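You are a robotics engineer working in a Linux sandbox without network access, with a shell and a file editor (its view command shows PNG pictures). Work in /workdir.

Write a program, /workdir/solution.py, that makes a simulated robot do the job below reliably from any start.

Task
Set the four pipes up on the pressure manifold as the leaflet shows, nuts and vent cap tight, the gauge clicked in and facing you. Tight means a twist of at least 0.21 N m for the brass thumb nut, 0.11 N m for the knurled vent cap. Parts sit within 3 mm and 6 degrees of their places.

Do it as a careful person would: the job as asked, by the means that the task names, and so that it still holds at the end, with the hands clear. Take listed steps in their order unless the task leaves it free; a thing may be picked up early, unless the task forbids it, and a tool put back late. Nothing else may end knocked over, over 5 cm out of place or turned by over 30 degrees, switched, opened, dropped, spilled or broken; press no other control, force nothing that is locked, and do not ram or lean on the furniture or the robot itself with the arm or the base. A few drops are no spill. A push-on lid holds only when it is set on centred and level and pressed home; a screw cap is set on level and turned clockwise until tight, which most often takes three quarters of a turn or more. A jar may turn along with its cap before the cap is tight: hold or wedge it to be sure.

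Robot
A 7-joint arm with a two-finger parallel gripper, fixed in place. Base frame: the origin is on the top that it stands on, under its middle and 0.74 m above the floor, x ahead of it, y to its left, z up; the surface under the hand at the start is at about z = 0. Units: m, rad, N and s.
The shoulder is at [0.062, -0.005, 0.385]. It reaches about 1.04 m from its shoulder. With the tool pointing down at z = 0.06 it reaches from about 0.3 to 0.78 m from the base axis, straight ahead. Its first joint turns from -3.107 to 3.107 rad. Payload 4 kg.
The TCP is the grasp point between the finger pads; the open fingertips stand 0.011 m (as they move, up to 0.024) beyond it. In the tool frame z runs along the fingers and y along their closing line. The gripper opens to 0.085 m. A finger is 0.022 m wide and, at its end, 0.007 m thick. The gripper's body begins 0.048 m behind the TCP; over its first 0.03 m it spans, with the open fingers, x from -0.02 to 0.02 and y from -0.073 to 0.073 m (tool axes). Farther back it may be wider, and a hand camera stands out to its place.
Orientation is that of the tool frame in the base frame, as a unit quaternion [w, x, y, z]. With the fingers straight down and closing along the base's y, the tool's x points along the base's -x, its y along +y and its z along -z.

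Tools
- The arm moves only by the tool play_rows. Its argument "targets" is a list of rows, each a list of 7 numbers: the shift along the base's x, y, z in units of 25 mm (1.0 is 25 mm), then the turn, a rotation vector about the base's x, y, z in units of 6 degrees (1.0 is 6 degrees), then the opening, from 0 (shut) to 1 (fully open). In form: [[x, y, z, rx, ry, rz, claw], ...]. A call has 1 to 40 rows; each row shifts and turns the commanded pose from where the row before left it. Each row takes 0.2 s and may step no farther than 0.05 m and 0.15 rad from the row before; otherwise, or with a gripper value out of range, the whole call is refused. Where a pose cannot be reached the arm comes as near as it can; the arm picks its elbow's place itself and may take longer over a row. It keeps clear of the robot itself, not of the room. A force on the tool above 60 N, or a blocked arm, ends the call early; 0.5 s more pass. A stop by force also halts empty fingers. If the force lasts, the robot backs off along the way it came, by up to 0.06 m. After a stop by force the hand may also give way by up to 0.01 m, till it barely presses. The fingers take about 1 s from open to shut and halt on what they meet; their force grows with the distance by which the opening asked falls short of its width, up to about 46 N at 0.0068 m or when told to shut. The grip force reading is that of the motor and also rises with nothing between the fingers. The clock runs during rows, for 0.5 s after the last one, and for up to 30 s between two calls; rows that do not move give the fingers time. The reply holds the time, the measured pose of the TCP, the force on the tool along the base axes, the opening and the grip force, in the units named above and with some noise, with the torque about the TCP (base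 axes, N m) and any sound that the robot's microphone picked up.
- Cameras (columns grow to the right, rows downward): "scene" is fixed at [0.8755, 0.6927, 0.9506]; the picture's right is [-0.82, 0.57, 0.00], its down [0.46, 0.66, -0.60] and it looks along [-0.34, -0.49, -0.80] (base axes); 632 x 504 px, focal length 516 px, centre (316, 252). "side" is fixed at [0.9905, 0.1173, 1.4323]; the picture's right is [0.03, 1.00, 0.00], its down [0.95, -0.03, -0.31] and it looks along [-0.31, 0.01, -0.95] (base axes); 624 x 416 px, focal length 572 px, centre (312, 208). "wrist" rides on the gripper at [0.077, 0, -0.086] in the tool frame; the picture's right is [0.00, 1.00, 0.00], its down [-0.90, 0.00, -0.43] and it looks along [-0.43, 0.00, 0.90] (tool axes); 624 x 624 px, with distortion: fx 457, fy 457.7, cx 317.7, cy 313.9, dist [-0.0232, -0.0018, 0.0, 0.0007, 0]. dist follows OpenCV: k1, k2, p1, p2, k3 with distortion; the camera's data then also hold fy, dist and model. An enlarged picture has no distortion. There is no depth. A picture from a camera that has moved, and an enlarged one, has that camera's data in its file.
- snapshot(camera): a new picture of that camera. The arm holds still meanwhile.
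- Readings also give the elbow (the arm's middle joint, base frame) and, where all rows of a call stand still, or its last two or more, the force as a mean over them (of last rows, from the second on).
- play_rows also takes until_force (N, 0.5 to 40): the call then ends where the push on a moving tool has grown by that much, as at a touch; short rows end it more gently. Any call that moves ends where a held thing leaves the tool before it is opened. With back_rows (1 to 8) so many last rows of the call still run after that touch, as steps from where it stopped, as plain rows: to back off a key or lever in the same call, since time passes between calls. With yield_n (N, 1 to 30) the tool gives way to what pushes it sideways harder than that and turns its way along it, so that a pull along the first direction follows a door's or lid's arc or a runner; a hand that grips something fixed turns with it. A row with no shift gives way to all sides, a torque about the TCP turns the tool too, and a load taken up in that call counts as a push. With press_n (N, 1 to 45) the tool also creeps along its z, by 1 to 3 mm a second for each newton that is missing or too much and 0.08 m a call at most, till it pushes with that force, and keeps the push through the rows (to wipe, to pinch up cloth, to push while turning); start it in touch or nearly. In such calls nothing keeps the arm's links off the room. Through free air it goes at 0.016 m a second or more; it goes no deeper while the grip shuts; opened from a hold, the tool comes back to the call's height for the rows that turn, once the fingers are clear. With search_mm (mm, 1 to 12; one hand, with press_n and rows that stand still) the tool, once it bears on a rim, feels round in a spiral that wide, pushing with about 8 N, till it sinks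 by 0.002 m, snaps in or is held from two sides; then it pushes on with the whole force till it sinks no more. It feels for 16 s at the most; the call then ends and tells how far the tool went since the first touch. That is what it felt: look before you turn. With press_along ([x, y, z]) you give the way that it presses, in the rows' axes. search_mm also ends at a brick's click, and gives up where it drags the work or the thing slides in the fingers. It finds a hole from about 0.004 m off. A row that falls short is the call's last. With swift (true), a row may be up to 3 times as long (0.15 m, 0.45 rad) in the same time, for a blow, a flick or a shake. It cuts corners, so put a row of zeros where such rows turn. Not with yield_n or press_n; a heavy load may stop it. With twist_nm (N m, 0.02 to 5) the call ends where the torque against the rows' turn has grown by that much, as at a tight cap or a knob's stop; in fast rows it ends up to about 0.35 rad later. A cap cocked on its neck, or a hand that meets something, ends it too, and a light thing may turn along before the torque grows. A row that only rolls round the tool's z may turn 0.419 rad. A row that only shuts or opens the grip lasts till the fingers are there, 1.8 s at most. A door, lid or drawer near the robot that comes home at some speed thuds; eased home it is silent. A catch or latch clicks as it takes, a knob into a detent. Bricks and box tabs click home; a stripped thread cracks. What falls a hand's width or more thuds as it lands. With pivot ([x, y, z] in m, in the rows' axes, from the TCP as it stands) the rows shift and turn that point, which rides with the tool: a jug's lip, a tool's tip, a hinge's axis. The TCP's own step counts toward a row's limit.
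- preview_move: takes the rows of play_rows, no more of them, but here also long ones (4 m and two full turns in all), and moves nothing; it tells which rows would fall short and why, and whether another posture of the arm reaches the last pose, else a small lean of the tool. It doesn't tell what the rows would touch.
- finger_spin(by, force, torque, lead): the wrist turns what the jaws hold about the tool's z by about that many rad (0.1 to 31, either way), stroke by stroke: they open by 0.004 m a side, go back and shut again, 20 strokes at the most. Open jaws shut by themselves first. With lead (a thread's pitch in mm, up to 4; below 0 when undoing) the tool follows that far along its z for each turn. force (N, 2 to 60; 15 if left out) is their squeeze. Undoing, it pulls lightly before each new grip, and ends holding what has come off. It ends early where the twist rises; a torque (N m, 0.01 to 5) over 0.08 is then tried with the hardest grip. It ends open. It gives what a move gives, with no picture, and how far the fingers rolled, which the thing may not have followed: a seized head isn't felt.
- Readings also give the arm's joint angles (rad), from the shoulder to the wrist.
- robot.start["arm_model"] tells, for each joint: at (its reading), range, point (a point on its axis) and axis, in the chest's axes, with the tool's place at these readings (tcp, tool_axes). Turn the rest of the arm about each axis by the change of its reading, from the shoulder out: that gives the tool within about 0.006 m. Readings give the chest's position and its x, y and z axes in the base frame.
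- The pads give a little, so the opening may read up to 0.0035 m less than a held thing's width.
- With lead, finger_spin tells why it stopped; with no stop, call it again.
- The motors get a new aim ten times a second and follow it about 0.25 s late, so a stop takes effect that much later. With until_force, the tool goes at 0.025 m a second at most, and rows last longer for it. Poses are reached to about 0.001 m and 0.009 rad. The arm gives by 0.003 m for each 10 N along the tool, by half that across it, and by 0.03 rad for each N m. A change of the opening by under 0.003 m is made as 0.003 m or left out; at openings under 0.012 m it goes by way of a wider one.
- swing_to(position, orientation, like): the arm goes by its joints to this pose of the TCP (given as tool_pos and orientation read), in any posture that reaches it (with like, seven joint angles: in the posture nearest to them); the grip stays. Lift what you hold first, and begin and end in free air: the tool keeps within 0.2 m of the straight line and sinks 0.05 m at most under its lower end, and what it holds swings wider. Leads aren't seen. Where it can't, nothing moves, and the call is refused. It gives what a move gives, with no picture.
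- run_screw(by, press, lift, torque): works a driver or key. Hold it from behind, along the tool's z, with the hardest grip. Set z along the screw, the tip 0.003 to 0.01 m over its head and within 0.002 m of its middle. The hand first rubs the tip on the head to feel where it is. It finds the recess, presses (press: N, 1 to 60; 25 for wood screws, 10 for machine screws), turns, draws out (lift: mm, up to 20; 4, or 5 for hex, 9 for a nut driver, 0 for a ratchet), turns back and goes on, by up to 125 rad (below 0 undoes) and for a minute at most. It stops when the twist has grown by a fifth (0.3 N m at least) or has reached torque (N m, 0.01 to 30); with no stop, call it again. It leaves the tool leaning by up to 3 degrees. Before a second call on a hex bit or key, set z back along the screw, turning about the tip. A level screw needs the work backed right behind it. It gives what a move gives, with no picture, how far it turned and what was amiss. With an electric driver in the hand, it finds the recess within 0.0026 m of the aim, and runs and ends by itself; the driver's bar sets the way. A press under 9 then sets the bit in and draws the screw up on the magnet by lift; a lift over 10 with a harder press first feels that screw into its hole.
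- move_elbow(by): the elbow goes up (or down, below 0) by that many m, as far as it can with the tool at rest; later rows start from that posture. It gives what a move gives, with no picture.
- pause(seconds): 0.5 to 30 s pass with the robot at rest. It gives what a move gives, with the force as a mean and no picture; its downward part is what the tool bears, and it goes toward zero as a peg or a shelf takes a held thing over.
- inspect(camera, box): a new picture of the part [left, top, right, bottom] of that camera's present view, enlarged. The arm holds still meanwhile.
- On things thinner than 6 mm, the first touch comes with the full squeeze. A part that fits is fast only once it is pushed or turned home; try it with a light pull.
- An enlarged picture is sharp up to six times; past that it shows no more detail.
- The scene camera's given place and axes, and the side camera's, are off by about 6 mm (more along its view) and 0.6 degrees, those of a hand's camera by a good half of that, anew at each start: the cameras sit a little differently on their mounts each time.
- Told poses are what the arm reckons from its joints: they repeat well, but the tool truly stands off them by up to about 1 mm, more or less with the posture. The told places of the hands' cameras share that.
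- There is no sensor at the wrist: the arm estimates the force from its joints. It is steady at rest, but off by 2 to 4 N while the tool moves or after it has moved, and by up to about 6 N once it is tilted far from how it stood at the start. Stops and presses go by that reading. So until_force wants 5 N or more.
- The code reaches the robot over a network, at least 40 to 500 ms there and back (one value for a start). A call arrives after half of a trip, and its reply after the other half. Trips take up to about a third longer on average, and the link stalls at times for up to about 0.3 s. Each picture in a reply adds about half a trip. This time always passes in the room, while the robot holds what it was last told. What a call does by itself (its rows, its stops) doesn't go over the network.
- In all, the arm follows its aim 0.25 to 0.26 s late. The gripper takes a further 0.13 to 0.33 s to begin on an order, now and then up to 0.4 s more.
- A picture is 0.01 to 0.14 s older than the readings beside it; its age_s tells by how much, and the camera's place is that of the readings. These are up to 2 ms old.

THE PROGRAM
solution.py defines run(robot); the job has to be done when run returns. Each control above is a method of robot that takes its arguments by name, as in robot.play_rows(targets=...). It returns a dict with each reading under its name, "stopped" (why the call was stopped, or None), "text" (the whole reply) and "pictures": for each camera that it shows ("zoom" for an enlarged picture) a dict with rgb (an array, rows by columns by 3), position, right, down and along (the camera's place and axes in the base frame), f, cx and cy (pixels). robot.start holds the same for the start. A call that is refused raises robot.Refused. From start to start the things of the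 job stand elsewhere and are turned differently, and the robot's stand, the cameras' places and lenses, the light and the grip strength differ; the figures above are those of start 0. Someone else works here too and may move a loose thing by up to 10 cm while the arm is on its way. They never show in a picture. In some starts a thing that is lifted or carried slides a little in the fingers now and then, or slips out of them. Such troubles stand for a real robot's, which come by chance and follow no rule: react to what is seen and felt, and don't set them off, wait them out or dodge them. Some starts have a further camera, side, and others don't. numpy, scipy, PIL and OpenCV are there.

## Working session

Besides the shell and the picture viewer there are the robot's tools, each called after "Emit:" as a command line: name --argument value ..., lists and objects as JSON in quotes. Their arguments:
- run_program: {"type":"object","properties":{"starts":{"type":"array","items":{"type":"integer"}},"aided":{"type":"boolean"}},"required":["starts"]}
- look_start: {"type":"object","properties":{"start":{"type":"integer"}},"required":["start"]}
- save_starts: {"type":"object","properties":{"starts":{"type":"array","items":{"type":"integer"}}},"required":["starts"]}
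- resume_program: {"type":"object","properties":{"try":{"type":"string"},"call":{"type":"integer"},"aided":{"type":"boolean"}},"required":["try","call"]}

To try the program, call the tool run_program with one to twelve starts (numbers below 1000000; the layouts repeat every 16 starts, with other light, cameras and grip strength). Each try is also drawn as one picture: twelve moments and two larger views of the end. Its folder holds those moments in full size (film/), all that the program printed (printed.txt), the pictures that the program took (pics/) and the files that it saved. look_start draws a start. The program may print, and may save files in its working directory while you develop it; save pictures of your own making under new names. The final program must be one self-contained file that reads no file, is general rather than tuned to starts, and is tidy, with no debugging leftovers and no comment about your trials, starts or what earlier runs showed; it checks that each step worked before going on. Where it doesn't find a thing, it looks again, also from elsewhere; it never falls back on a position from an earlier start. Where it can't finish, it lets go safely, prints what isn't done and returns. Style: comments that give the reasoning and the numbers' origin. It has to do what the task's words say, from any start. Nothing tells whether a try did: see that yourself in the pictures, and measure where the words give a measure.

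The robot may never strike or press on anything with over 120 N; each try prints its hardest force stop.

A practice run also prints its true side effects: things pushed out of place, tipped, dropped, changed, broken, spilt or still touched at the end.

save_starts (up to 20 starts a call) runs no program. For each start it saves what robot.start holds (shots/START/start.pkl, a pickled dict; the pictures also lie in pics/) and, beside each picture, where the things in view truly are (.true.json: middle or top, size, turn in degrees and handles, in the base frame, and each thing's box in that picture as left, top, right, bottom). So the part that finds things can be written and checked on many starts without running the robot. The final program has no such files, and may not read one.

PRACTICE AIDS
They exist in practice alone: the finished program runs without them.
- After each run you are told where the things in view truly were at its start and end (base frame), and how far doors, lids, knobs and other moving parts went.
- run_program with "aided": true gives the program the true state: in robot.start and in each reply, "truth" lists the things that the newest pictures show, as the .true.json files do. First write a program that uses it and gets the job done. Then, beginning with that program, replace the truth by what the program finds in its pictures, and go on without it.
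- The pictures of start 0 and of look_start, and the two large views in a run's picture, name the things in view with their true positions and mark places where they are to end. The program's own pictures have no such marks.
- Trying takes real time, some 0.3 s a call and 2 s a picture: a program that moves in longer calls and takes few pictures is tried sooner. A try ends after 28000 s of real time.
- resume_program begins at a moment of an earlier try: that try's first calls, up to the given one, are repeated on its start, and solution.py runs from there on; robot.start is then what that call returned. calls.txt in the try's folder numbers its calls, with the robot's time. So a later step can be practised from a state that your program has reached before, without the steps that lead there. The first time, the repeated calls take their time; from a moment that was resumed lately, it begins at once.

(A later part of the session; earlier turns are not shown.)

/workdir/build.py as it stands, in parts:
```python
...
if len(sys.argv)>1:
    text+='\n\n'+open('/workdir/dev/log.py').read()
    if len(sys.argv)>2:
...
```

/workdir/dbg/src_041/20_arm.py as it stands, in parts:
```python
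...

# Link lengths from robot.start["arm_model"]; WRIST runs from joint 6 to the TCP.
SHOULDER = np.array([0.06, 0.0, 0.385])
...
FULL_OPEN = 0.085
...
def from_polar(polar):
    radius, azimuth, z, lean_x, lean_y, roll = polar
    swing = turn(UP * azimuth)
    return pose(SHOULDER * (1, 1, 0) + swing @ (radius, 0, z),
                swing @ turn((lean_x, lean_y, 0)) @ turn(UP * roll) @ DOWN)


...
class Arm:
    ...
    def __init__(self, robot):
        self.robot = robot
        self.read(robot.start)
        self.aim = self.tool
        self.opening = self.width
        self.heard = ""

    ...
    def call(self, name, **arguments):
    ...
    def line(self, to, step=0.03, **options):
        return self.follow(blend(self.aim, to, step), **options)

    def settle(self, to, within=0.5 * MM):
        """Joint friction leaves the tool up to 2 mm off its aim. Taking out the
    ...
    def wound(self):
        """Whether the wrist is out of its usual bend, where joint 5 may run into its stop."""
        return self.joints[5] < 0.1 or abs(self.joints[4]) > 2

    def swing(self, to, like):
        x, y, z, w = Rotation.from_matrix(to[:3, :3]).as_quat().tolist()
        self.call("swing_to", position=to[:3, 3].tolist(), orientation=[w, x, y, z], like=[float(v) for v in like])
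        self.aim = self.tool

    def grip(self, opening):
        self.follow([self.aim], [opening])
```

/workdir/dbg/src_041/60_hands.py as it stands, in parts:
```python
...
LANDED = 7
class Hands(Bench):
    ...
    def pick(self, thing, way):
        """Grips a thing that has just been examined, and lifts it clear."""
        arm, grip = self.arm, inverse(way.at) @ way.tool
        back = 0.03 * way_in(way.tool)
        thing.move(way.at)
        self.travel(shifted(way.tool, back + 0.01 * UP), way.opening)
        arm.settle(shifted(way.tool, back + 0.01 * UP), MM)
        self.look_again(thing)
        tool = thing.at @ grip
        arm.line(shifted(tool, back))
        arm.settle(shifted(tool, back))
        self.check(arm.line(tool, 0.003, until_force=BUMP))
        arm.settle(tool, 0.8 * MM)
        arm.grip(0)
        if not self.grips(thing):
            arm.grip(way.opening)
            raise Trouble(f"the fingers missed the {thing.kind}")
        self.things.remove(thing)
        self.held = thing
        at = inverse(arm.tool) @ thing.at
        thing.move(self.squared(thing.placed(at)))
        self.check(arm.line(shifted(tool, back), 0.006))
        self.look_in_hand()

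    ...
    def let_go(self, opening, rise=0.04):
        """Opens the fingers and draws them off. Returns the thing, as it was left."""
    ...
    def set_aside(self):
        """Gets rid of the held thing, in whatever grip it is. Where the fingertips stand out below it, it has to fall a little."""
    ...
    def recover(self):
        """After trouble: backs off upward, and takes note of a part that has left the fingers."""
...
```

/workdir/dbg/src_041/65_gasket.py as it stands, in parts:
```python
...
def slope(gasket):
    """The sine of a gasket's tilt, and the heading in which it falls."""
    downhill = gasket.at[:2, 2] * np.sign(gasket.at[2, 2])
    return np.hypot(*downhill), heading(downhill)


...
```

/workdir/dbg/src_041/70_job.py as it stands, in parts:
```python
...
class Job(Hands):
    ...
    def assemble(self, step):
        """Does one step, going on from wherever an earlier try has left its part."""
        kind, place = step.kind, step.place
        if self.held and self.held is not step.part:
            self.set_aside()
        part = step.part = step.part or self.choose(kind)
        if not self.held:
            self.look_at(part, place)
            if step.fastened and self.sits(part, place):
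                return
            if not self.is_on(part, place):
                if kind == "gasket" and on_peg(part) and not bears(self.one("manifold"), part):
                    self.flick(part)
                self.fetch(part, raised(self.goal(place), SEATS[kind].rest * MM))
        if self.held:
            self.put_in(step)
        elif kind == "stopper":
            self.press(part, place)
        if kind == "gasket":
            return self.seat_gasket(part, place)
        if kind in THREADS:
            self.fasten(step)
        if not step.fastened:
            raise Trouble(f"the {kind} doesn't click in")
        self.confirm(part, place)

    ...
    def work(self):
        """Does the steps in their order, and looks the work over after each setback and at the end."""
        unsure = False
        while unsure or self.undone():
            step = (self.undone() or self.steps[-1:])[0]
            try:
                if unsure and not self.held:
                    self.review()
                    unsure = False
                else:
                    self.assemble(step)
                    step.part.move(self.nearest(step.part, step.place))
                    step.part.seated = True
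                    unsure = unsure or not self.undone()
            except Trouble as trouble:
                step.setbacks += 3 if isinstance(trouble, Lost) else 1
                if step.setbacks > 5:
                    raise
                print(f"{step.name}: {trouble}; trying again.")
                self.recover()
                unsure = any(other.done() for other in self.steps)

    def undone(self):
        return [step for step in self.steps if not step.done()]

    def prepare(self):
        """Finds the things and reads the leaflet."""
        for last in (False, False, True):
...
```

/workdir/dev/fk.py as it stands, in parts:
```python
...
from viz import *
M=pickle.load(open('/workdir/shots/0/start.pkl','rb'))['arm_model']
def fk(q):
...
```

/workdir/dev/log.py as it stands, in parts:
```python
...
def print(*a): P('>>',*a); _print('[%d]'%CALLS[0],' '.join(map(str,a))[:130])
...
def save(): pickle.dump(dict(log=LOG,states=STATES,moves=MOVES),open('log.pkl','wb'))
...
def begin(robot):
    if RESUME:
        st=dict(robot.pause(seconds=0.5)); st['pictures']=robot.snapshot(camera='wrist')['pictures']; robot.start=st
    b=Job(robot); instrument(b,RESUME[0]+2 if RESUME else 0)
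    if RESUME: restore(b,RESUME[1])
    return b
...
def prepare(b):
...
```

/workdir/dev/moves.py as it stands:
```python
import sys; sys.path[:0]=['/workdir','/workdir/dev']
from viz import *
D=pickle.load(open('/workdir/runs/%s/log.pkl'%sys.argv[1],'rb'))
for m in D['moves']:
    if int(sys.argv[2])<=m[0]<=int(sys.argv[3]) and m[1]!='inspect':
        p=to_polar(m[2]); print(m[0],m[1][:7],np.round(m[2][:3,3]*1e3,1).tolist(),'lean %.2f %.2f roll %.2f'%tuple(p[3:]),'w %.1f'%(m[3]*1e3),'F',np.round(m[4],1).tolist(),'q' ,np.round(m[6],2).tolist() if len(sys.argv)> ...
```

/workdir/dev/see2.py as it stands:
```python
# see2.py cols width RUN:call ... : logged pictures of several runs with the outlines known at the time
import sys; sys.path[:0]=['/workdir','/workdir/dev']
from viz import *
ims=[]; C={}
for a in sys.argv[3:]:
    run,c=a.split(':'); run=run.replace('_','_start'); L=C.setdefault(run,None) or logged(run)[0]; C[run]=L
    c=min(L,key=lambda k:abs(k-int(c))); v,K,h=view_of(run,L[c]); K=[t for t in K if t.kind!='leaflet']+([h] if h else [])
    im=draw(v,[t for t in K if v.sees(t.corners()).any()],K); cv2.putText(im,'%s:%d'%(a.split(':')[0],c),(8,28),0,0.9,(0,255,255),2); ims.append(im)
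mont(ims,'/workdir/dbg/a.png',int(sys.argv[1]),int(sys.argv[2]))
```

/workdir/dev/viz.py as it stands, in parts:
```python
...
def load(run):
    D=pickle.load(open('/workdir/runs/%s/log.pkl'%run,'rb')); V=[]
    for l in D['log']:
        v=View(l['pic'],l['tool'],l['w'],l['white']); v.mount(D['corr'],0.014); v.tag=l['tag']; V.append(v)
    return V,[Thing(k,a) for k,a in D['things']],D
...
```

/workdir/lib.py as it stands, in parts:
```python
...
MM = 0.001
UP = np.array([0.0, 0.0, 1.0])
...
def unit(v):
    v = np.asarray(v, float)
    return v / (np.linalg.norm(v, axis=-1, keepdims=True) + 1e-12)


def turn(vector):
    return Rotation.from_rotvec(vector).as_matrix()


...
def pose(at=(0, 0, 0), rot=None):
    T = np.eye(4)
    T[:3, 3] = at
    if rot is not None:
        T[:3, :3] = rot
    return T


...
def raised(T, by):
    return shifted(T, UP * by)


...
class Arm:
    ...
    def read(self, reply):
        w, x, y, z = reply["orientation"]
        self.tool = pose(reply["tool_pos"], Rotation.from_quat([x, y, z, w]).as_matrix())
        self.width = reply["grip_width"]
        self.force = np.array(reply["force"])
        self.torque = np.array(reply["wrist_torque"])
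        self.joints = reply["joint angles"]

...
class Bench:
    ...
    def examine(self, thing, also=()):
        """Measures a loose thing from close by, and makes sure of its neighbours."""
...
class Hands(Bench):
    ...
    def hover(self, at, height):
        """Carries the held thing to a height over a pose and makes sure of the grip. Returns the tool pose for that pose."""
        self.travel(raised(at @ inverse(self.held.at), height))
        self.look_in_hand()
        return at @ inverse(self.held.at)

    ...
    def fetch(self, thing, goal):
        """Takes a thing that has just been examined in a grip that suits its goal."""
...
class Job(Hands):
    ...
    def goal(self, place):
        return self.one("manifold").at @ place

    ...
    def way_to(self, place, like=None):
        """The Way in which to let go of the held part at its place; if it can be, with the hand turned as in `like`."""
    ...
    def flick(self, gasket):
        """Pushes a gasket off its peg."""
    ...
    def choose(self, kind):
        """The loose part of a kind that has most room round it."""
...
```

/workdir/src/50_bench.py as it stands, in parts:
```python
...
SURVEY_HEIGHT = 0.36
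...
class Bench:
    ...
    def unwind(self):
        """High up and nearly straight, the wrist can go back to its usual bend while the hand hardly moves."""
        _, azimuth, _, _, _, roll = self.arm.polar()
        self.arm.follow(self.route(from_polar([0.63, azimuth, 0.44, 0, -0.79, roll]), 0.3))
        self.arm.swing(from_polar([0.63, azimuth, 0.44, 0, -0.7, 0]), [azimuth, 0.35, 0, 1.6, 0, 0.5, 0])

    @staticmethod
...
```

```bash
cd /workdir && python - <<'E'
import glob,re,collections
C=collections.Counter()
for f in sorted(glob.glob('runs/03[6-9]*/dev.txt')+glob.glob('runs/041*/dev.txt')):
    L=open(f).read().split('\n'); ex=None
    for i,l in enumerate(L):
        m=re.search(r'examined gasket (\[.*?\]) tilt (\S+) (err \[.*?\])?',l)
        if m: ex=(eval(m[1]),float(m[2]),m[3])
        if 'plan gasket' in l:
            out='ok'; w=None
            for k in L[i+1:]:
                if '>>' in k: out=k.split('>>')[1].split(':',1)[1][:60]; break
                if 'in hand' in k and w is None: w=re.search(r' w (\S+)',k)[1]
                if 'hanging' in k or '==' in k or 'examined' in k: break
            flat=min(ex[1],180-ex[1])<5
            C[flat,out=='ok']+=1
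            if flat or out!='ok': print(f[5:-8],l.split()[0],ex,l.split('plan gasket')[1],'w',w,out)
print(C)
E
python dev/moves.py 041_start31 383 394; python dev/moves.py 041_start31 413 425;  python dev/moves.py 041_start31 467 473; python dev/moves.py 041_start31 500 507
```

```text
038_start9 [285 ([493.3, -299.7, 19.3], 36.6, 'err [0.3, 1.3, -0.7]')  None w None  there is no room to grip the gasket; trying again.
038_start9 [302 ([493.3, -299.8, 19.5], 36.7, 'err [0.3, 1.2, -0.5]')  None w None  there is no room to grip the gasket; trying again.
038_start9 [319 ([493.0, -299.8, 19.1], 36.7, 'err [0.0, 1.2, -0.9]')  None w None  there is no room to grip the gasket; trying again.
038_start9 [335 ([493.3, -299.8, 19.7], 36.8, 'err [0.3, 1.2, -0.3]')  None w None  there is no room to grip the gasket; trying again.
038_start9 [352 ([493.2, -299.8, 19.4], 36.7, 'err [0.2, 1.2, -0.6]')  None w None  there is no room to grip the gasket; trying again.
383 move_el [600.7, 221.8, 135.1] lean -0.51 -0.13 roll -1.29 w 19.6 F [2.3, 0.5, 1.4] q  0.3 n 0
384 play_ro [601.1, 222.6, 67.0] lean -0.51 -0.14 roll -1.28 w 19.6 F [2.0, 0.2, 2.2] q  12 n 3
386 play_ro [600.9, 223.8, 57.6] lean -0.51 -0.14 roll -1.28 w 19.6 F [2.9, -1.5, 0.9] q  n 1
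387 play_ro [600.8, 221.9, 57.6] lean -0.51 -0.14 roll -1.28 w 19.6 F [3.0, -1.5, 0.5] q  n 3
388 play_ro [600.4, 223.6, 57.5] lean -0.50 -0.14 roll -1.29 w 19.6 F [3.0, 0.9, -0.5] q  n 3
389 play_ro [600.9, 222.1, 57.4] lean -0.50 -0.14 roll -1.28 w 19.6 F [1.5, -1.1, 0.7] q  n 3
390 play_ro [600.9, 222.2, 57.1] lean -0.50 -0.14 roll -1.28 w 19.6 F [1.5, -1.4, 0.6] q  n 3
391 play_ro [600.9, 222.9, 27.4] lean -0.50 -0.14 roll -1.28 w 19.6 F [2.3, 0.3, 2.2] q  12 n 10
392 play_ro [600.5, 223.9, 29.6] lean -0.50 -0.14 roll -1.28 w 0.0 F [1.9, 0.5, 6.5] q  n 1
393 play_ro [601.4, 223.3, 27.4] lean -0.50 -0.14 roll -1.28 w 20.0 F [2.9, 0.1, 0.5] q  n 1
394 play_ro [601.5, 223.0, 67.7] lean -0.50 -0.14 roll -1.28 w 20.0 F [3.4, -0.4, 0.8] q  40 n 5
413 move_el [602.2, 221.8, 135.2] lean -0.51 -0.14 roll -1.30 w 20.4 F [3.1, -1.9, 1.6] q  0.3 n 0
414 play_ro [602.0, 221.9, 67.2] lean -0.50 -0.13 roll -1.29 w 20.0 F [2.2, -0.9, -0.4] q  12 n 3
416 play_ro [601.8, 221.4, 57.3] lean -0.50 -0.13 roll -1.29 w 20.0 F [1.8, -1.4, 1.3] q  n 1
417 play_ro [601.7, 222.2, 57.9] lean -0.51 -0.13 roll -1.29 w 20.4 F [3.6, -1.9, -1.8] q  n 3
418 play_ro [602.1, 222.5, 27.6] lean -0.51 -0.13 roll -1.29 w 20.0 F [2.0, 1.5, 2.9] q  12 n 10
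419 play_ro [602.0, 222.5, 27.5] lean -0.51 -0.13 roll -1.29 w 4.4 F [2.7, -0.4, 2.2] q  n 1
420 play_ro [602.5, 223.1, 58.6] lean -0.51 -0.13 roll -1.29 w 4.4 F [3.0, -0.7, -0.3] q  n 5
422 preview [602.5, 223.1, 58.6] lean -0.51 -0.13 roll -1.29 w 4.4 F [3.0, -0.7, -0.3] q  n 19
423 play_ro [500.9, 320.1, 196.0] lean 0.50 -0.16 roll 1.26 w 4.4 F [3.5, -0.8, 2.0] q  n 37
424 move_el [500.4, 320.2, 195.9] lean 0.50 -0.15 roll 1.26 w 0.0 F [3.7, 0.6, 1.7] q  0.3 n 0
425 play_ro [500.8, 320.6, 191.6] lean 0.50 -0.15 roll 1.26 w 0.0 F [2.8, 0.5, 2.8] q  12 n 4
467 play_ro [366.7, 227.5, 67.3] lean 0.14 0.52 roll -0.28 w 20.0 F [2.8, 1.1, 2.1] q  12 n 3
469 play_ro [367.5, 227.2, 57.4] lean 0.14 0.52 roll -0.28 w 20.0 F [3.6, 2.2, 2.7] q  n 1
470 play_ro [367.0, 226.8, 57.6] lean 0.14 0.51 roll -0.27 w 20.0 F [2.9, 2.1, 2.4] q  n 3
471 play_ro [367.5, 226.5, 27.2] lean 0.14 0.51 roll -0.27 w 20.0 F [3.5, 0.1, 0.9] q  12 n 10
472 play_ro [368.0, 225.9, 28.7] lean 0.14 0.51 roll -0.27 w 0.0 F [2.7, 0.4, 1.2] q  n 1
473 play_ro [368.8, 225.7, 29.8] lean 0.14 0.51 roll -0.27 w 20.0 F [2.3, 0.2, 5.3] q  n 1
500 play_ro [374.7, 265.6, 66.8] lean 0.51 0.18 roll 1.89 w 19.6 F [3.5, 1.6, 2.8] q  12 n 3
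502 play_ro [374.8, 267.6, 57.5] lean 0.51 0.17 roll 1.88 w 19.6 F [3.1, 0.6, 2.9] q  n 1
503 play_ro [375.3, 267.9, 57.6] lean 0.50 0.17 roll 1.88 w 19.6 F [3.2, 3.0, 3.2] q  n 2
504 play_ro [374.9, 267.7, 27.1] lean 0.50 0.17 roll 1.88 w 19.6 F [1.6, 1.3, 3.0] q  12 n 10
505 play_ro [375.0, 267.7, 27.1] lean 0.50 0.17 roll 1.88 w 4.8 F [1.6, 1.6, 2.9] q  n 1
506 play_ro [375.7, 267.7, 57.1] lean 0.50 0.17 roll 1.88 w 4.8 F [3.4, 0.8, 1.2] q  n 5Traceback (most recent call last):
  File "<stdin>", line 11, in <module>
IndexError: list index out of range
```

```bash
cd /workdir && python - <<'E'
import glob,re,collections
C=collections.Counter()
for f in sorted(glob.glob('runs/03[0-9]*/dev.txt')+glob.glob('runs/041*/dev.txt')):
    L=open(f).read().split('\n'); ex=None
    for i,l in enumerate(L):
        m=re.search(r'examined gasket (\[.*?\]) tilt (\S+) (err \[.*?\])?',l)
        if m: ex=(eval(m[1]),float(m[2]),m[3])
        if 'plan gasket' in l and 'None' not in l and ex:
            out='ok'; w=None
            for k in L[i+1:]:
                if '>>' in k: out=k.split('>>')[1][-70:-14]; break
                if 'in hand' in k and w is None: w=re.search(r' w (\S+)',k)[1]
                if 'hanging' in k or '==' in k or 'examined' in k: break
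            flat=min(ex[1],180-ex[1])<5
            C[flat,out=='ok']+=1
            if flat or out!='ok': print(f[5:-8],l.split()[0],ex,l.split('plan gasket')[1][:9],'w',w,out)
print(C)
E
python dev/see2.py 4 450 041_31:385 041_31:415 041_31:421 041_31:468 041_31:501 041_31:507 041_31:355 041_31:511
```

```text
041_start31 [338 ([567.0, 12.8, 15.6], 21.4, 'err [0.0, -1.2, -0.4]')  lean 12  w 5.6  gasket on port 4: the gasket needs a new grip;
041_start31 [380 ([615.1, 228.6, 1.3], 0.6, 'err [0.1, -1.4, -0.7]')  lean 30  w None  gasket on port 4: the fingers missed the gasket;
041_start31 [410 ([616.5, 228.2, 1.4], 0.6, 'err [-0.5, -0.8, -0.6]')  lean 30  w 4.4 ft the tool; the commanded pose is now the measured one;
041_start31 [464 ([357.0, 240.6, 1.4], 0.7, 'err [0.0, -1.4, -0.6]')  lean 31  w None  gasket on port 4: the fingers missed the gasket;
041_start31 [496 ([363.5, 254.8, 1.5], 0.6, 'err [-0.5, -1.2, -0.5]')  lean 30  w 4.8 ok
Counter({(False, True): 68, (True, False): 3, (False, False): 1, (True, True): 1})
```

View /workdir/dbg/a.png

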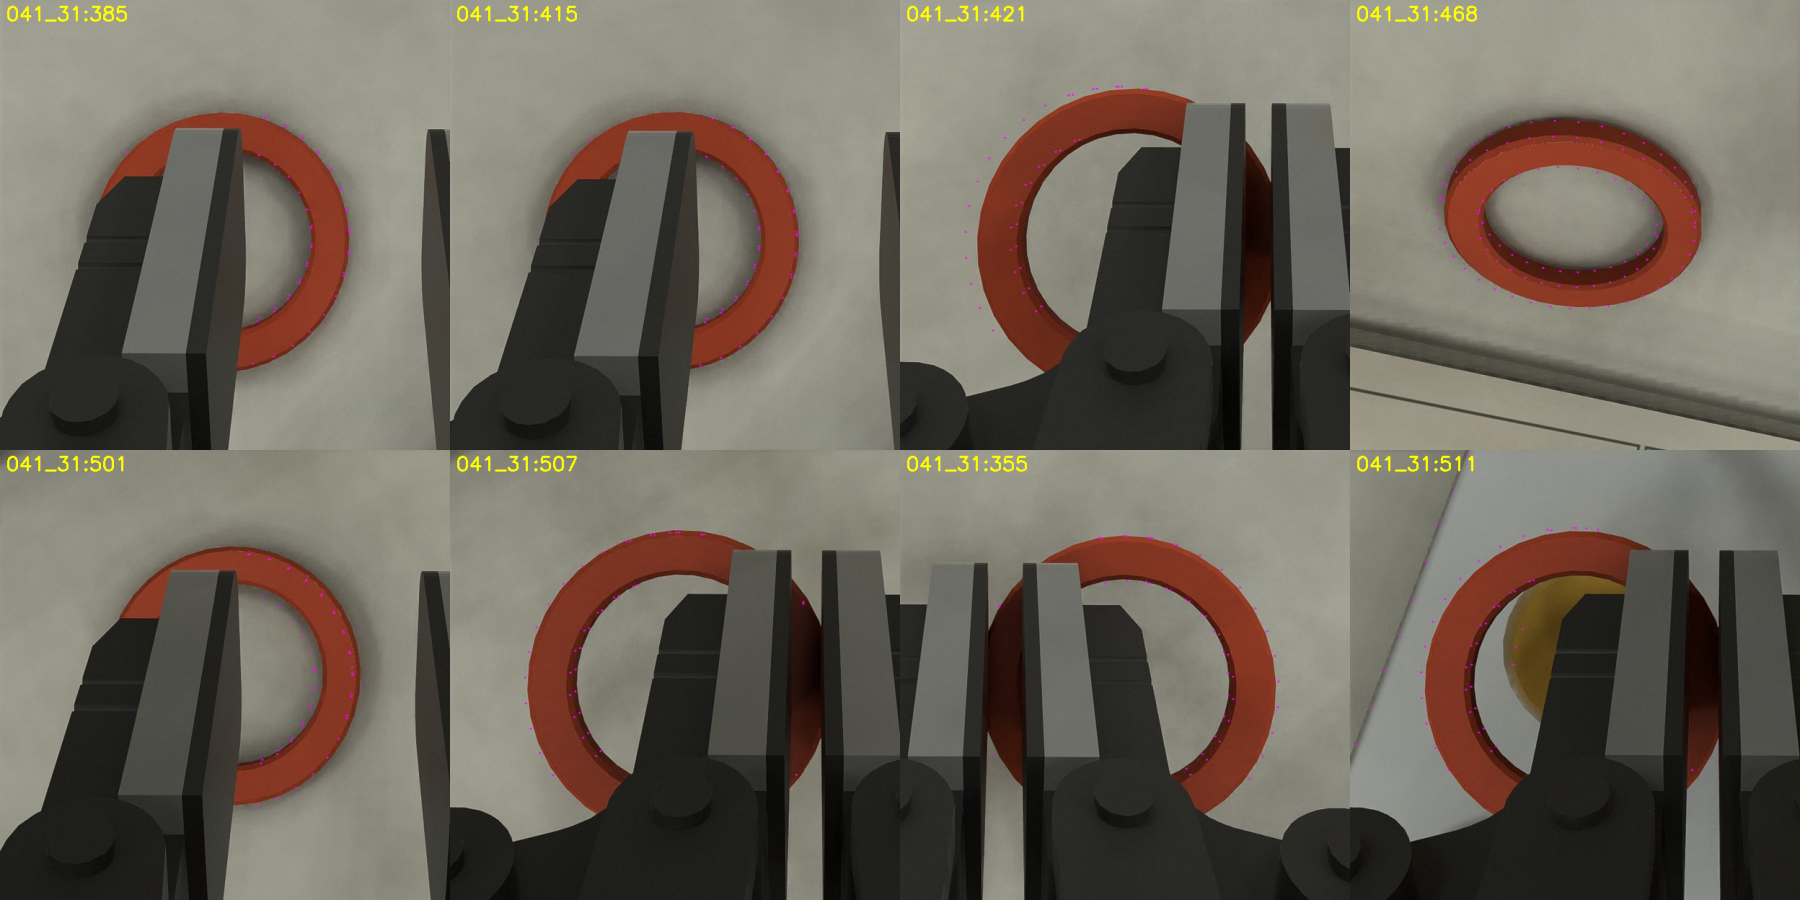

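```bash
cd /workdir && cat src/65_gasket.py src/67_thread.py src/00_head.py && python - <<'E'
p='/workdir/src/20_arm.py'; s=open(p).read()
s=s.replace('''        self.robot = robot
        self.read(robot.start)
''','''        self.robot = robot
        self.model, self.chest = robot.start["arm_model"], pose(robot.start["chest position"])
        self.read(robot.start)
''')
a=s.index("    def swing(self, to, like):"); b=s.index("    def grip(self, opening):")
s=s[:a]+'''    def tool_at(self, joints):
        """The tool's pose at some joint angles."""
        T = self.chest
        for point, axis, reading, angle in zip(self.model["point"], self.model["axis"], self.model["at"], joints):
            T = T @ pose(point, turn(unit(np.array(axis)) * (angle - reading))) @ pose(-np.array(point))
        return T @ pose(self.model["tcp"], np.array(self.model["tool_axes"]).T)

    def swing(self, joints):
        """Goes to some joint angles. A long swing may be refused, so no joint turns over 0.6 rad at a time."""
        steps = int(np.abs(np.subtract(joints, self.joints)).max() / 0.6) + 1
        for like in np.linspace(self.joints, joints, steps + 1)[1:]:
            to = self.tool_at(like)
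            x, y, z, w = Rotation.from_matrix(to[:3, :3]).as_quat().tolist()
            try:
                self.call("swing_to", position=to[:3, 3].tolist(), orientation=[w, x, y, z], like=like.tolist())
            except Trouble:
                self.line(to)
            self.aim = self.tool

'''+s[b:]
open(p,'w').write(s)
p='/workdir/src/50_bench.py'; s=open(p).read()
s=s.replace('''        self.arm.swing(from_polar([0.63, azimuth, 0.44, 0, -0.7, 0]), [azimuth, 0.35, 0, 1.6, 0, 0.5, 0])
''','''        if self.arm.wound():
            self.arm.swing([azimuth, 0.35, 0, 1.6, 0, 0.5, 0])
''')
s=s.replace("the wrist can go back to its usual bend while the hand hardly moves.","the wrist can go back to its usual bend while the hand moves little.")
open(p,'w').write(s)
p='/workdir/src/60_hands.py'; s=open(p).read()
s=s.replace('''        arm.settle(tool, 0.8 * MM)
        arm.grip(0)
''','''        arm.settle(tool, 0.8 * MM)
        if thing.kind == "gasket" and slope(thing)[0] < 0.1:
            # Lying flat, it slips under fingertips that don't rest on the ground. The arm's give keeps that under 8 N.
            arm.line(raised(tool, -2.5 * MM), MM)
        arm.grip(0)
''')
open(p,'w').write(s)
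p='/workdir/src/70_job.py'; s=open(p).read()
s=s.replace('''        if self.held and self.held is not step.part:
            self.set_aside()
''','''        # A part that fails again in the same grip may not sit in the fingers as it seems to.
        if self.held and (self.held is not step.part or step.setbacks % 2 == 0):
            self.set_aside()
''')
s=s.replace('''                step.setbacks += 3 if isinstance(trouble, Lost) else 1
                if step.setbacks > 5:''','''                step.setbacks += 5 if isinstance(trouble, Lost) else 1
                if step.setbacks > 9:''')
s=s.replace('''                self.recover()
        self.arm.line(raised(self.arm.aim, max(SURVEY_HEIGHT - self.arm.aim[2, 3], 0)))


def run''','''                self.recover()
        # Where no clearing can be reached, the part is left on whatever is under it.
        if self.held and self.arm.line(raised(self.arm.aim, -self.arm.aim[2, 3]), 0.005, until_force=LANDED):
            self.let_go(min(self.arm.width + 0.014, FULL_OPEN))
        self.arm.line(raised(self.arm.aim, max(SURVEY_HEIGHT - self.arm.aim[2, 3], 0)))


def run''')
open(p,'w').write(s)
import pickle
s=pickle.load(open('/workdir/shots/0/start.pkl','rb')); print(list(s.keys()))
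import glob
for f in glob.glob('/workdir/shots/*/start.pkl'):
    s=pickle.load(open(f,'rb')); print(f[15:-10],[s[k] for k in s if 'chest' in k],s['arm_model']['point'][0],end='; ')
E
```

```text
# ---------------------------------------------------------------------------
# Pushing a gasket with one pad
# ---------------------------------------------------------------------------

# A gasket lies on a ledge, 12 mm over the tray, round a boss that fills its
# bore. One pad presses 1.5 mm into its rim and lifts that side over the boss.
# These are the pad's places: ahead of the rim, and its tip's height over the
# gasket's underside (mm).
LIFT = ((-2, -6.5), (1.5, -6.5))
# The gasket then tips forward by 37 degrees. Pushed level, the rubber would dig in like a
# strut and shove the tray, so the pad goes on in downward strokes that lever its front up.
SHOVE = ((6, 5), (10, 5), (9.5, 7.5), (14, 5), (13, 7.5), (17.5, 5), (16.5, 7), (21, 5), (20, 6.5), (24, 5), (36, 5))
# Likewise for lifting the low side of one that hangs steeply on its port, till it is level over it.
RIGHTING = ((-3, -18), (1.5, -18), (0.5, -1), (-4, -1))

Push = collections.namedtuple("Push", "cost tools opening landing")


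def slope(gasket):
    """The sine of a gasket's tilt, and the heading in which it falls."""
    downhill = gasket.at[:2, 2] * np.sign(gasket.at[2, 2])
    return np.hypot(*downhill), heading(downhill)


def on_peg(gasket):
    """Whether it lies level on its ledge, or has tipped but still hangs round the boss."""
    return gasket.centre()[2] > 0.018 and not 0.2 < slope(gasket)[0] < 0.53


def pushes(frame, path, landing, cost, terrain, openings):
    """Each way to take a pad along a path. The frame lies under the gasket's middle, with x ahead."""
    # The hand may lean along the pad's face, where the arm's reach calls for it.
    for side, lean, opening in itertools.product((-1, 1), (0, 0.12, -0.12, 0.24, -0.24), openings):
        rot = turn((lean, 0, 0)) @ turn(UP * side * np.pi / 2) @ DOWN
        tools = np.array([frame @ pose(np.array([x - 18.5, 0, z]) * MM + (opening / 2, 0, 0) - rot[:, 2] * tip(opening), rot)
                          for x, z in path])
        swept = np.array([tools[0], tools[2], *blend(tools[2], tools[-1], 0.011)])
        total = (cost + 3 * abs(lean) + (terrain.strain(swept) + 0.3 * posture(raised(swept, 0.13))[2]).max()
                 + terrain.cramp(raised(swept, 1.5 * MM), opening).max())
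        if np.isfinite(total):
            yield Push(total, tools, opening, landing)


def flicks(gasket, others):
    """Ways to push the gasket off its peg, the best first."""
    terrain, found = Terrain(others, gasket.centre()), []
    (grips, costs), (tilt, downhill) = grips_of("gasket"), slope(gasket)
    # One that has tipped has come about 15 mm from its peg's middle.
    path, yaws, foot = ((SHOVE, downhill + np.radians([0, -15, 15]), (-0.015, 0, 0.5 * MM)) if tilt > 0.2
                        else (LIFT + SHOVE, np.radians(np.arange(0, 360, 15)), (0, 0, -1.5 * MM)))
    for yaw in yaws:
        frame = pose(gasket.centre(), turn(UP * yaw)) @ pose(foot)
        # It lands with its front on the tray and its back on the ledge.
        landing = frame @ pose((0.031, 0, -0.006), turn((0, 0.35, 0)))
        spots = apply(frame, [(0.033 + r * np.cos(a), r * np.sin(a), 0) for r in (0, 0.011, 0.022) for a in np.linspace(-2, 2, 13)])
        if terrain.under(spots, 2 * MM).max() < 0.012:
            cost = (Access("gasket", grips, landing, terrain).costs + costs).min() + 0.5 * np.ptp(terrain.under(spots)) / TRAY_TOP
            found += pushes(frame, path, landing, cost, terrain, [0.052])
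    return sorted(found, key=lambda push: push.cost)


def rightings(gasket, over_port, others):
    """Ways to level a gasket that hangs steeply on its port, the best first."""
    terrain, uphill, found = Terrain(others, gasket.centre()), slope(gasket)[1] + np.pi, []
    for aside in np.radians(np.arange(-45, 46, 15)):
        frame = pose(over_port[:3, 3], turn(UP * (uphill + aside)))
        found += pushes(frame, RIGHTING, gasket.at, 2 * aside ** 2, terrain, (0.041, 0.05))
    return sorted(found, key=lambda push: push.cost)
# ---------------------------------------------------------------------------
# Threads
# ---------------------------------------------------------------------------

# For each kind its pitch, which is the way down in one turn.
THREADS = {"nut": 1.25 * MM, "cap": 1.0 * MM}
# The twists (N m) that end a stroke, round by round. The task asks for 0.21 and 0.11, and the arm's
# estimate is off by up to 0.1 in an upright turn and 0.25 in a leaning one. Weak fingers
# slip before they reach the first figure; the later ones then test what that has left.
TWISTS = (0.35, 0.35, 0.3, 0.27, 0.25, 0.25)
# The turn in one row. A stop comes a row late, so more would strain a thread that is tight.
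STROKE_STEP = np.radians(4)


def stroke(part, others, opening):
    """Tool poses that turn a part clockwise, as far as there is room. Under the yoke's end the hand has to lean."""
    terrain, found = Terrain(others, part.centre()), []
    twins = np.array([part.at @ flat_pose(0, 0, 0, -yaw) for yaw in np.arange(0, 2 * np.pi - 1e-6, STROKE_STEP)])
    for grip, cost in zip(*grips_of(part.kind)):
        lean = np.arccos(np.clip(-grip[2, 2], -1, 1))
        if lean < 0.6:
            tools = twins @ grip
            costs = terrain.strain(tools) + posture(raised(tools, 0.13))[2] + terrain.cramp(raised(tools, -MM), opening)
            for rows in (61, 51, 41, 33, 27, 21, 17, 13, 9):
                worst = ndimage.maximum_filter1d(costs, rows, mode="wrap", origin=-(rows // 2))
                found.append((worst.min() + cost + lean + 25 / rows, np.roll(tools, -worst.argmin(), axis=0)[:rows]))
    cost, tools = min(found, key=lambda each: each[0])
    if not np.isfinite(cost):
        raise Trouble(f"there is no room to turn the {part.kind}")
    return tools
import collections
import copy
import functools
import itertools

import cv2
import numpy as np
from scipy import ndimage
from scipy.linalg import block_diag
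from scipy.spatial import cKDTree
from scipy.spatial.transform import Rotation


class Trouble(Exception):
    """A step went wrong in a way that calls for a fresh look."""


class Lost(Trouble):
    """A thing wasn't found anywhere on the table."""
['stopped', 'text', 'clock', 'tool_pos', 'orientation', 'force', 'wrist_torque', 'grip_width', 'gripper_force', 'joint angles', 'elbow', 'chest position', 'chest axes', 'pictures', 'arm_model']
3 [[-0.0001, -0.0001, 0.3847], [[1.0, 0.0004, 0.0], [-0.0004, 1.0, 0.0], [0.0, 0.0, 1.0]]] [0.06, 0.0, -0.1283]; 8 [[-0.0, 0.0002, 0.385], [[1.0, -0.0002, 0.0], [0.0002, 1.0, 0.0], [0.0, 0.0, 1.0]]] [0.06, 0.0, -0.1283]; 5 [[-0.0002, 0.0, 0.3849], [[1.0, 0.0004, 0.0], [-0.0004, 1.0, 0.0], [0.0, 0.0, 1.0]]] [0.06, 0.0, -0.1283]; 9 [[-0.0001, -0.0001, 0.3848], [[1.0, -0.0002, 0.0], [0.0002, 1.0, 0.0], [0.0, 0.0, 1.0]]] [0.06, 0.0, -0.1283]; 2 [[0.0, -0.0001, 0.385], [[1.0, 0.0004, 0.0], [-0.0004, 1.0, 0.0], [0.0, 0.0, 1.0]]] [0.06, 0.0, -0.1283]; 11 [[-0.0001, 0.0001, 0.3847], [[1.0, -0.0002, 0.0], [0.0002, 1.0, 0.0], [0.0, 0.0, 1.0]]] [0.06, 0.0, -0.1283]; 13 [[0.0, -0.0, 0.3848], [[1.0, 0.0, 0.0], [0.0, 1.0, 0.0], [0.0, 0.0, 1.0]]] [0.06, 0.0, -0.1283]; 6 [[0.0001, -0.0, 0.3848], [[1.0, 0.0004, 0.0], [-0.0004, 1.0, 0.0], [0.0, 0.0, 1.0]]] [0.06, 0.0, -0.1283]; 14 [[0.0, 0.0, 0.3849], [[1.0, 0.0, 0.0], [0.0, 1.0, 0.0], [0.0, 0.0, 1.0]]] [0.06, 0.0, -0.1283]; 7 [[0.0002, 0.0, 0.3849], [[1.0, 0.0, 0.0], [0.0, 1.0, 0.0], [0.0, 0.0, 1.0]]] [0.06, 0.0, -0.1283]; 0 [[-0.0001, 0.0001, 0.3846], [[1.0, 0.0, 0.0], [0.0, 1.0, 0.0], [0.0, 0.0, 1.0]]] [0.06, 0.0, -0.1283]; 10 [[-0.0, -0.0001, 0.3849], [[1.0, -0.0002, 0.0], [0.0002, 1.0, 0.0], [0.0, 0.0, 1.0]]] [0.06, 0.0, -0.1283]; 15 [[-0.0, 0.0001, 0.3849], [[1.0, -0.0002, 0.0], [0.0002, 1.0, 0.0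], [0.0, 0.0, 1.0]]] [0.06, 0.0, -0.1283]; 12 [[0.0001, -0.0001, 0.3848], [[1.0, -0.0002, 0.0], [0.0002, 1.0, 0.0], [0.0, 0.0, 1.0]]] [0.06, 0.0, -0.1283]; 4 [[0.0, -0.0001, 0.3846], [[1.0, -0.0002, 0.0], [0.0002, 1.0, 0.0], [0.0, 0.0, 1.0]]] [0.06, 0.0, -0.1283]; 1 [[0.0002, 0.0, 0.3848], [[1.0, -0.0002, 0.0], [0.0002, 1.0, 0.0], [0.0, 0.0, 1.0]]] [0.06, 0.0, -0.1283]; 
```

```bash
cd /workdir && python - <<'E'
import pickle
p='/workdir/src/20_arm.py'; s=open(p).read()
s=s.replace('''        self.model, self.chest = robot.start["arm_model"], pose(robot.start["chest position"])
''','''        self.model = robot.start["arm_model"]
''').replace("        T = self.chest\n","        T = pose(SHOULDER * UP)\n")
open(p,'w').write(s)
M=pickle.load(open('/workdir/shots/0/start.pkl','rb'))['arm_model']
p='/workdir/dev/log.py'; s=open(p).read()
s=s.replace("robot.start=st\n","st['arm_model']=%r; robot.start=st\n"%(M,))
open(p,'w').write(s)
E
cat > dev/t_flat.py <<'E'
def run(robot):
    b=begin(robot); arm=b.arm
    try:
        prepare(b); step=b.steps[0]; g=b.choose('gasket'); b.examine(g); b.flick(g); goal=raised(b.goal(step.place),0.023); out=[]
        for k in range(9):
            try:
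                b.fetch(g,goal); w=arm.width
                b.hover(b.way_to(step.place).at,0.03); out.append('%.1f/%.1f'%(w*1e3,arm.width*1e3)); b.set_aside()
            except Trouble as e:
                print(e); out.append('X'); b.recover()
                if b.held: b.set_aside()
            b.examine(g)
        print(*out)
    except Trouble as e: print('GIVING UP',e)
    finally: save()
E
python build.py dev/t_flat.py
```

```text
(no output)
```

Emit:
run_program --starts '[31,2,7]' --aided true

```text
start 31: the program ran to its end; ended at 905 s after 499 calls; force stops 0; side effects: none; picture: runs/043_start31/film.png
truly, at the start (base frame, m): pressure manifold middle [0.508, 0.245, 0.077], turned 89.0 degrees; flat gasket middle [0.605, 0.015, 0.022], turned 90.0 degrees; blue test pipe middle [0.68, -0.09, 0.045], turned 14.0 degrees; brass stopper middle [0.311, -0.109, 0.02], turned -146.0 degrees; flat gasket middle [0.535, 0.015, 0.022], turned 90.0 degrees; green test pipe middle [0.439, -0.051, 0.053], turned -1.0 degrees; brass stopper middle [0.546, -0.049, 0.028], turned 29.0 degrees; flat gasket middle [0.465, 0.015, 0.022], turned 90.0 degrees; black test pipe middle [0.462, -0.214, 0.045], turned 108.0 degrees; brass stopper middle [0.475, -0.107, 0.028], turned 104.0 degrees; flat gasket middle [0.395, 0.015, 0.022], turned 90.0 degrees; yellow test pipe middle [0.646, -0.211, 0.045], turned -168.0 degrees; brass stopper middle [0.636, 0.115, 0.02], turned -38.0 degrees; clamp yoke middle [0.5, 0.495, 0.025], turned -180.0 degrees; brass thumb nut middle [0.618, 0.298, 0.008], turned 168.0 degrees; brass thumb nut middle [0.539, 0.59, 0.016], turned 90.0 degrees
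truly, at the end (base frame, m): pressure manifold middle [0.508, 0.245, 0.077], turned 89.0 degrees; flat gasket middle [0.617, 0.245, 0.002], turned 6.0 degrees; blue test pipe middle [0.68, -0.09, 0.045], turned 14.0 degrees; brass stopper middle [0.311, -0.109, 0.02], turned -146.0 degrees; flat gasket middle [0.537, 0.013, 0.022], turned 90.0 degrees; green test pipe middle [0.44, -0.052, 0.053], turned -1.0 degrees; brass stopper middle [0.547, -0.051, 0.028], turned 29.0 degrees; flat gasket middle [0.467, 0.014, 0.022], turned 90.0 degrees; black test pipe middle [0.462, -0.214, 0.045], turned 108.0 degrees; brass stopper middle [0.476, -0.109, 0.028], turned 104.0 degrees; flat gasket middle [0.397, 0.014, 0.022], turned 90.0 degrees; yellow test pipe middle [0.646, -0.211, 0.045], turned -168.0 degrees; brass stopper middle [0.636, 0.115, 0.02], turned -38.0 degrees; clamp yoke middle [0.5, 0.495, 0.025], turned -180.0 degrees; brass thumb nut middle [0.401, 0.405, 0.008], turned 175.0 degrees; brass thumb nut middle [0.539, 0.59, 0.016], turned 90.0 degrees
[340] there is no room to grip the gasket
[499] 5.6/5.6 5.2/5.2 5.2/5.2 4.8/4.8 X 5.2/5.2 4.8/4.8 4.8/4.8 4.8/4.8

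start 2: the program ran to its end; ended at 733 s after 478 calls; force stops 0; side effects: none; picture: runs/043_start2/film.png
truly, at the start (base frame, m): pressure manifold middle [0.523, 0.17, 0.077], turned 135.0 degrees; flat gasket middle [0.771, 0.085, 0.022], turned 135.0 degrees; blue test pipe middle [0.848, 0.053, 0.053], turned -16.0 degrees; brass stopper middle [0.722, 0.203, 0.02], turned 117.0 degrees; flat gasket middle [0.721, 0.036, 0.022], turned 135.0 degrees; green test pipe middle [0.947, -0.126, 0.045], turned 154.0 degrees; brass stopper middle [0.774, -0.017, 0.028], turned 135.0 degrees; flat gasket middle [0.672, -0.014, 0.022], turned 135.0 degrees; black test pipe middle [0.646, 0.265, 0.045], turned -41.0 degrees; brass stopper middle [0.747, -0.081, 0.028], turned 48.0 degrees; flat gasket middle [0.622, -0.063, 0.022], turned 135.0 degrees; yellow test pipe middle [0.752, -0.254, 0.045], turned 140.0 degrees; brass stopper middle [0.85, -0.226, 0.02], turned -167.0 degrees; clamp yoke middle [0.347, 0.359, 0.025], turned -135.0 degrees; brass thumb nut middle [0.514, 0.324, 0.008], turned -20.0 degrees; brass thumb nut middle [0.297, 0.446, 0.017], turned -171.0 degrees
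truly, at the end (base frame, m): 
[347] the arm stopped: stopped in row 1: the held thing left the tool; the commanded pose is now the measured one
[391] the arm stopped: stopped in row 5: the held thing left the tool; the commanded pose is now the measured one
[478] 5.2/5.2 4.9/4.9 4.9/4.9 4.9/4.9 4.9/4.9 X X 5.6/5.6 4.9/4.9

start 7: the program ran to its end; ended at 696 s after 567 calls; force stops 0; side effects: hm pipe black on the floor; picture: runs/043_start7/film.png
truly, at the start (base frame, m): pressure manifold middle [0.49, 0.05, 0.077], turned 90.0 degrees; flat gasket middle [0.605, -0.185, 0.022], turned 90.0 degrees; blue test pipe middle [0.674, -0.368, 0.045], turned -54.0 degrees; brass stopper middle [0.501, -0.405, 0.019], turned 178.0 degrees; flat gasket middle [0.535, -0.185, 0.022], turned 90.0 degrees; green test pipe middle [0.509, -0.12, 0.045], turned -107.0 degrees; brass stopper middle [0.535, -0.26, 0.028], turned 90.0 degrees; flat gasket middle [0.465, -0.185, 0.022], turned 90.0 degrees; black test pipe middle [0.642, 0.085, 0.045], turned 120.0 degrees; brass stopper middle [0.463, -0.276, 0.028], turned 169.0 degrees; flat gasket middle [0.395, -0.185, 0.022], turned 90.0 degrees; yellow test pipe middle [0.619, -0.069, 0.045], turned -89.0 degrees; brass stopper middle [0.445, -0.449, 0.02], turned -108.0 degrees; clamp yoke middle [0.528, 0.302, 0.025], turned -176.0 degrees; brass thumb nut middle [0.633, 0.369, 0.016], turned -137.0 degrees; brass thumb nut middle [0.521, 0.364, 0.016], turned -117.0 degrees
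truly, at the end (base frame, m): pressure manifold middle [0.49, 0.05, 0.077], turned 90.0 degrees; flat gasket middle [0.605, -0.185, 0.022], turned 90.0 degrees; blue test pipe middle [0.674, -0.368, 0.045], turned -54.0 degrees; brass stopper middle [0.501, -0.405, 0.019], turned 178.0 degrees; flat gasket middle [0.535, -0.185, 0.022], turned 90.0 degrees; green test pipe middle [0.509, -0.12, 0.045], turned -107.0 degrees; brass stopper middle [0.535, -0.26, 0.028], turned 90.0 degrees; flat gasket middle [0.465, -0.186, 0.022], turned 90.0 degrees; black test pipe middle [1.099, 0.566, -0.724], turned 137.0 degrees; brass stopper middle [0.463, -0.277, 0.028], turned 169.0 degrees; flat gasket middle [0.549, 0.044, 0.017], turned -93.0 degrees; yellow test pipe middle [0.619, -0.069, 0.045], turned -89.0 degrees; brass stopper middle [0.445, -0.449, 0.02], turned -108.0 degrees; clamp yoke middle [0.528, 0.302, 0.025], turned -176.0 degrees; brass thumb nut middle [0.633, 0.369, 0.016], turned -137.0 degrees; brass thumb nut middle [0.521, 0.364, 0.016], turned -117.0 degrees
[356] the arm stopped: stopped in row 3: the held thing left the tool; the commanded pose is now the measured one
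[567] GIVING UP the gasket is nowhere to be seen
```

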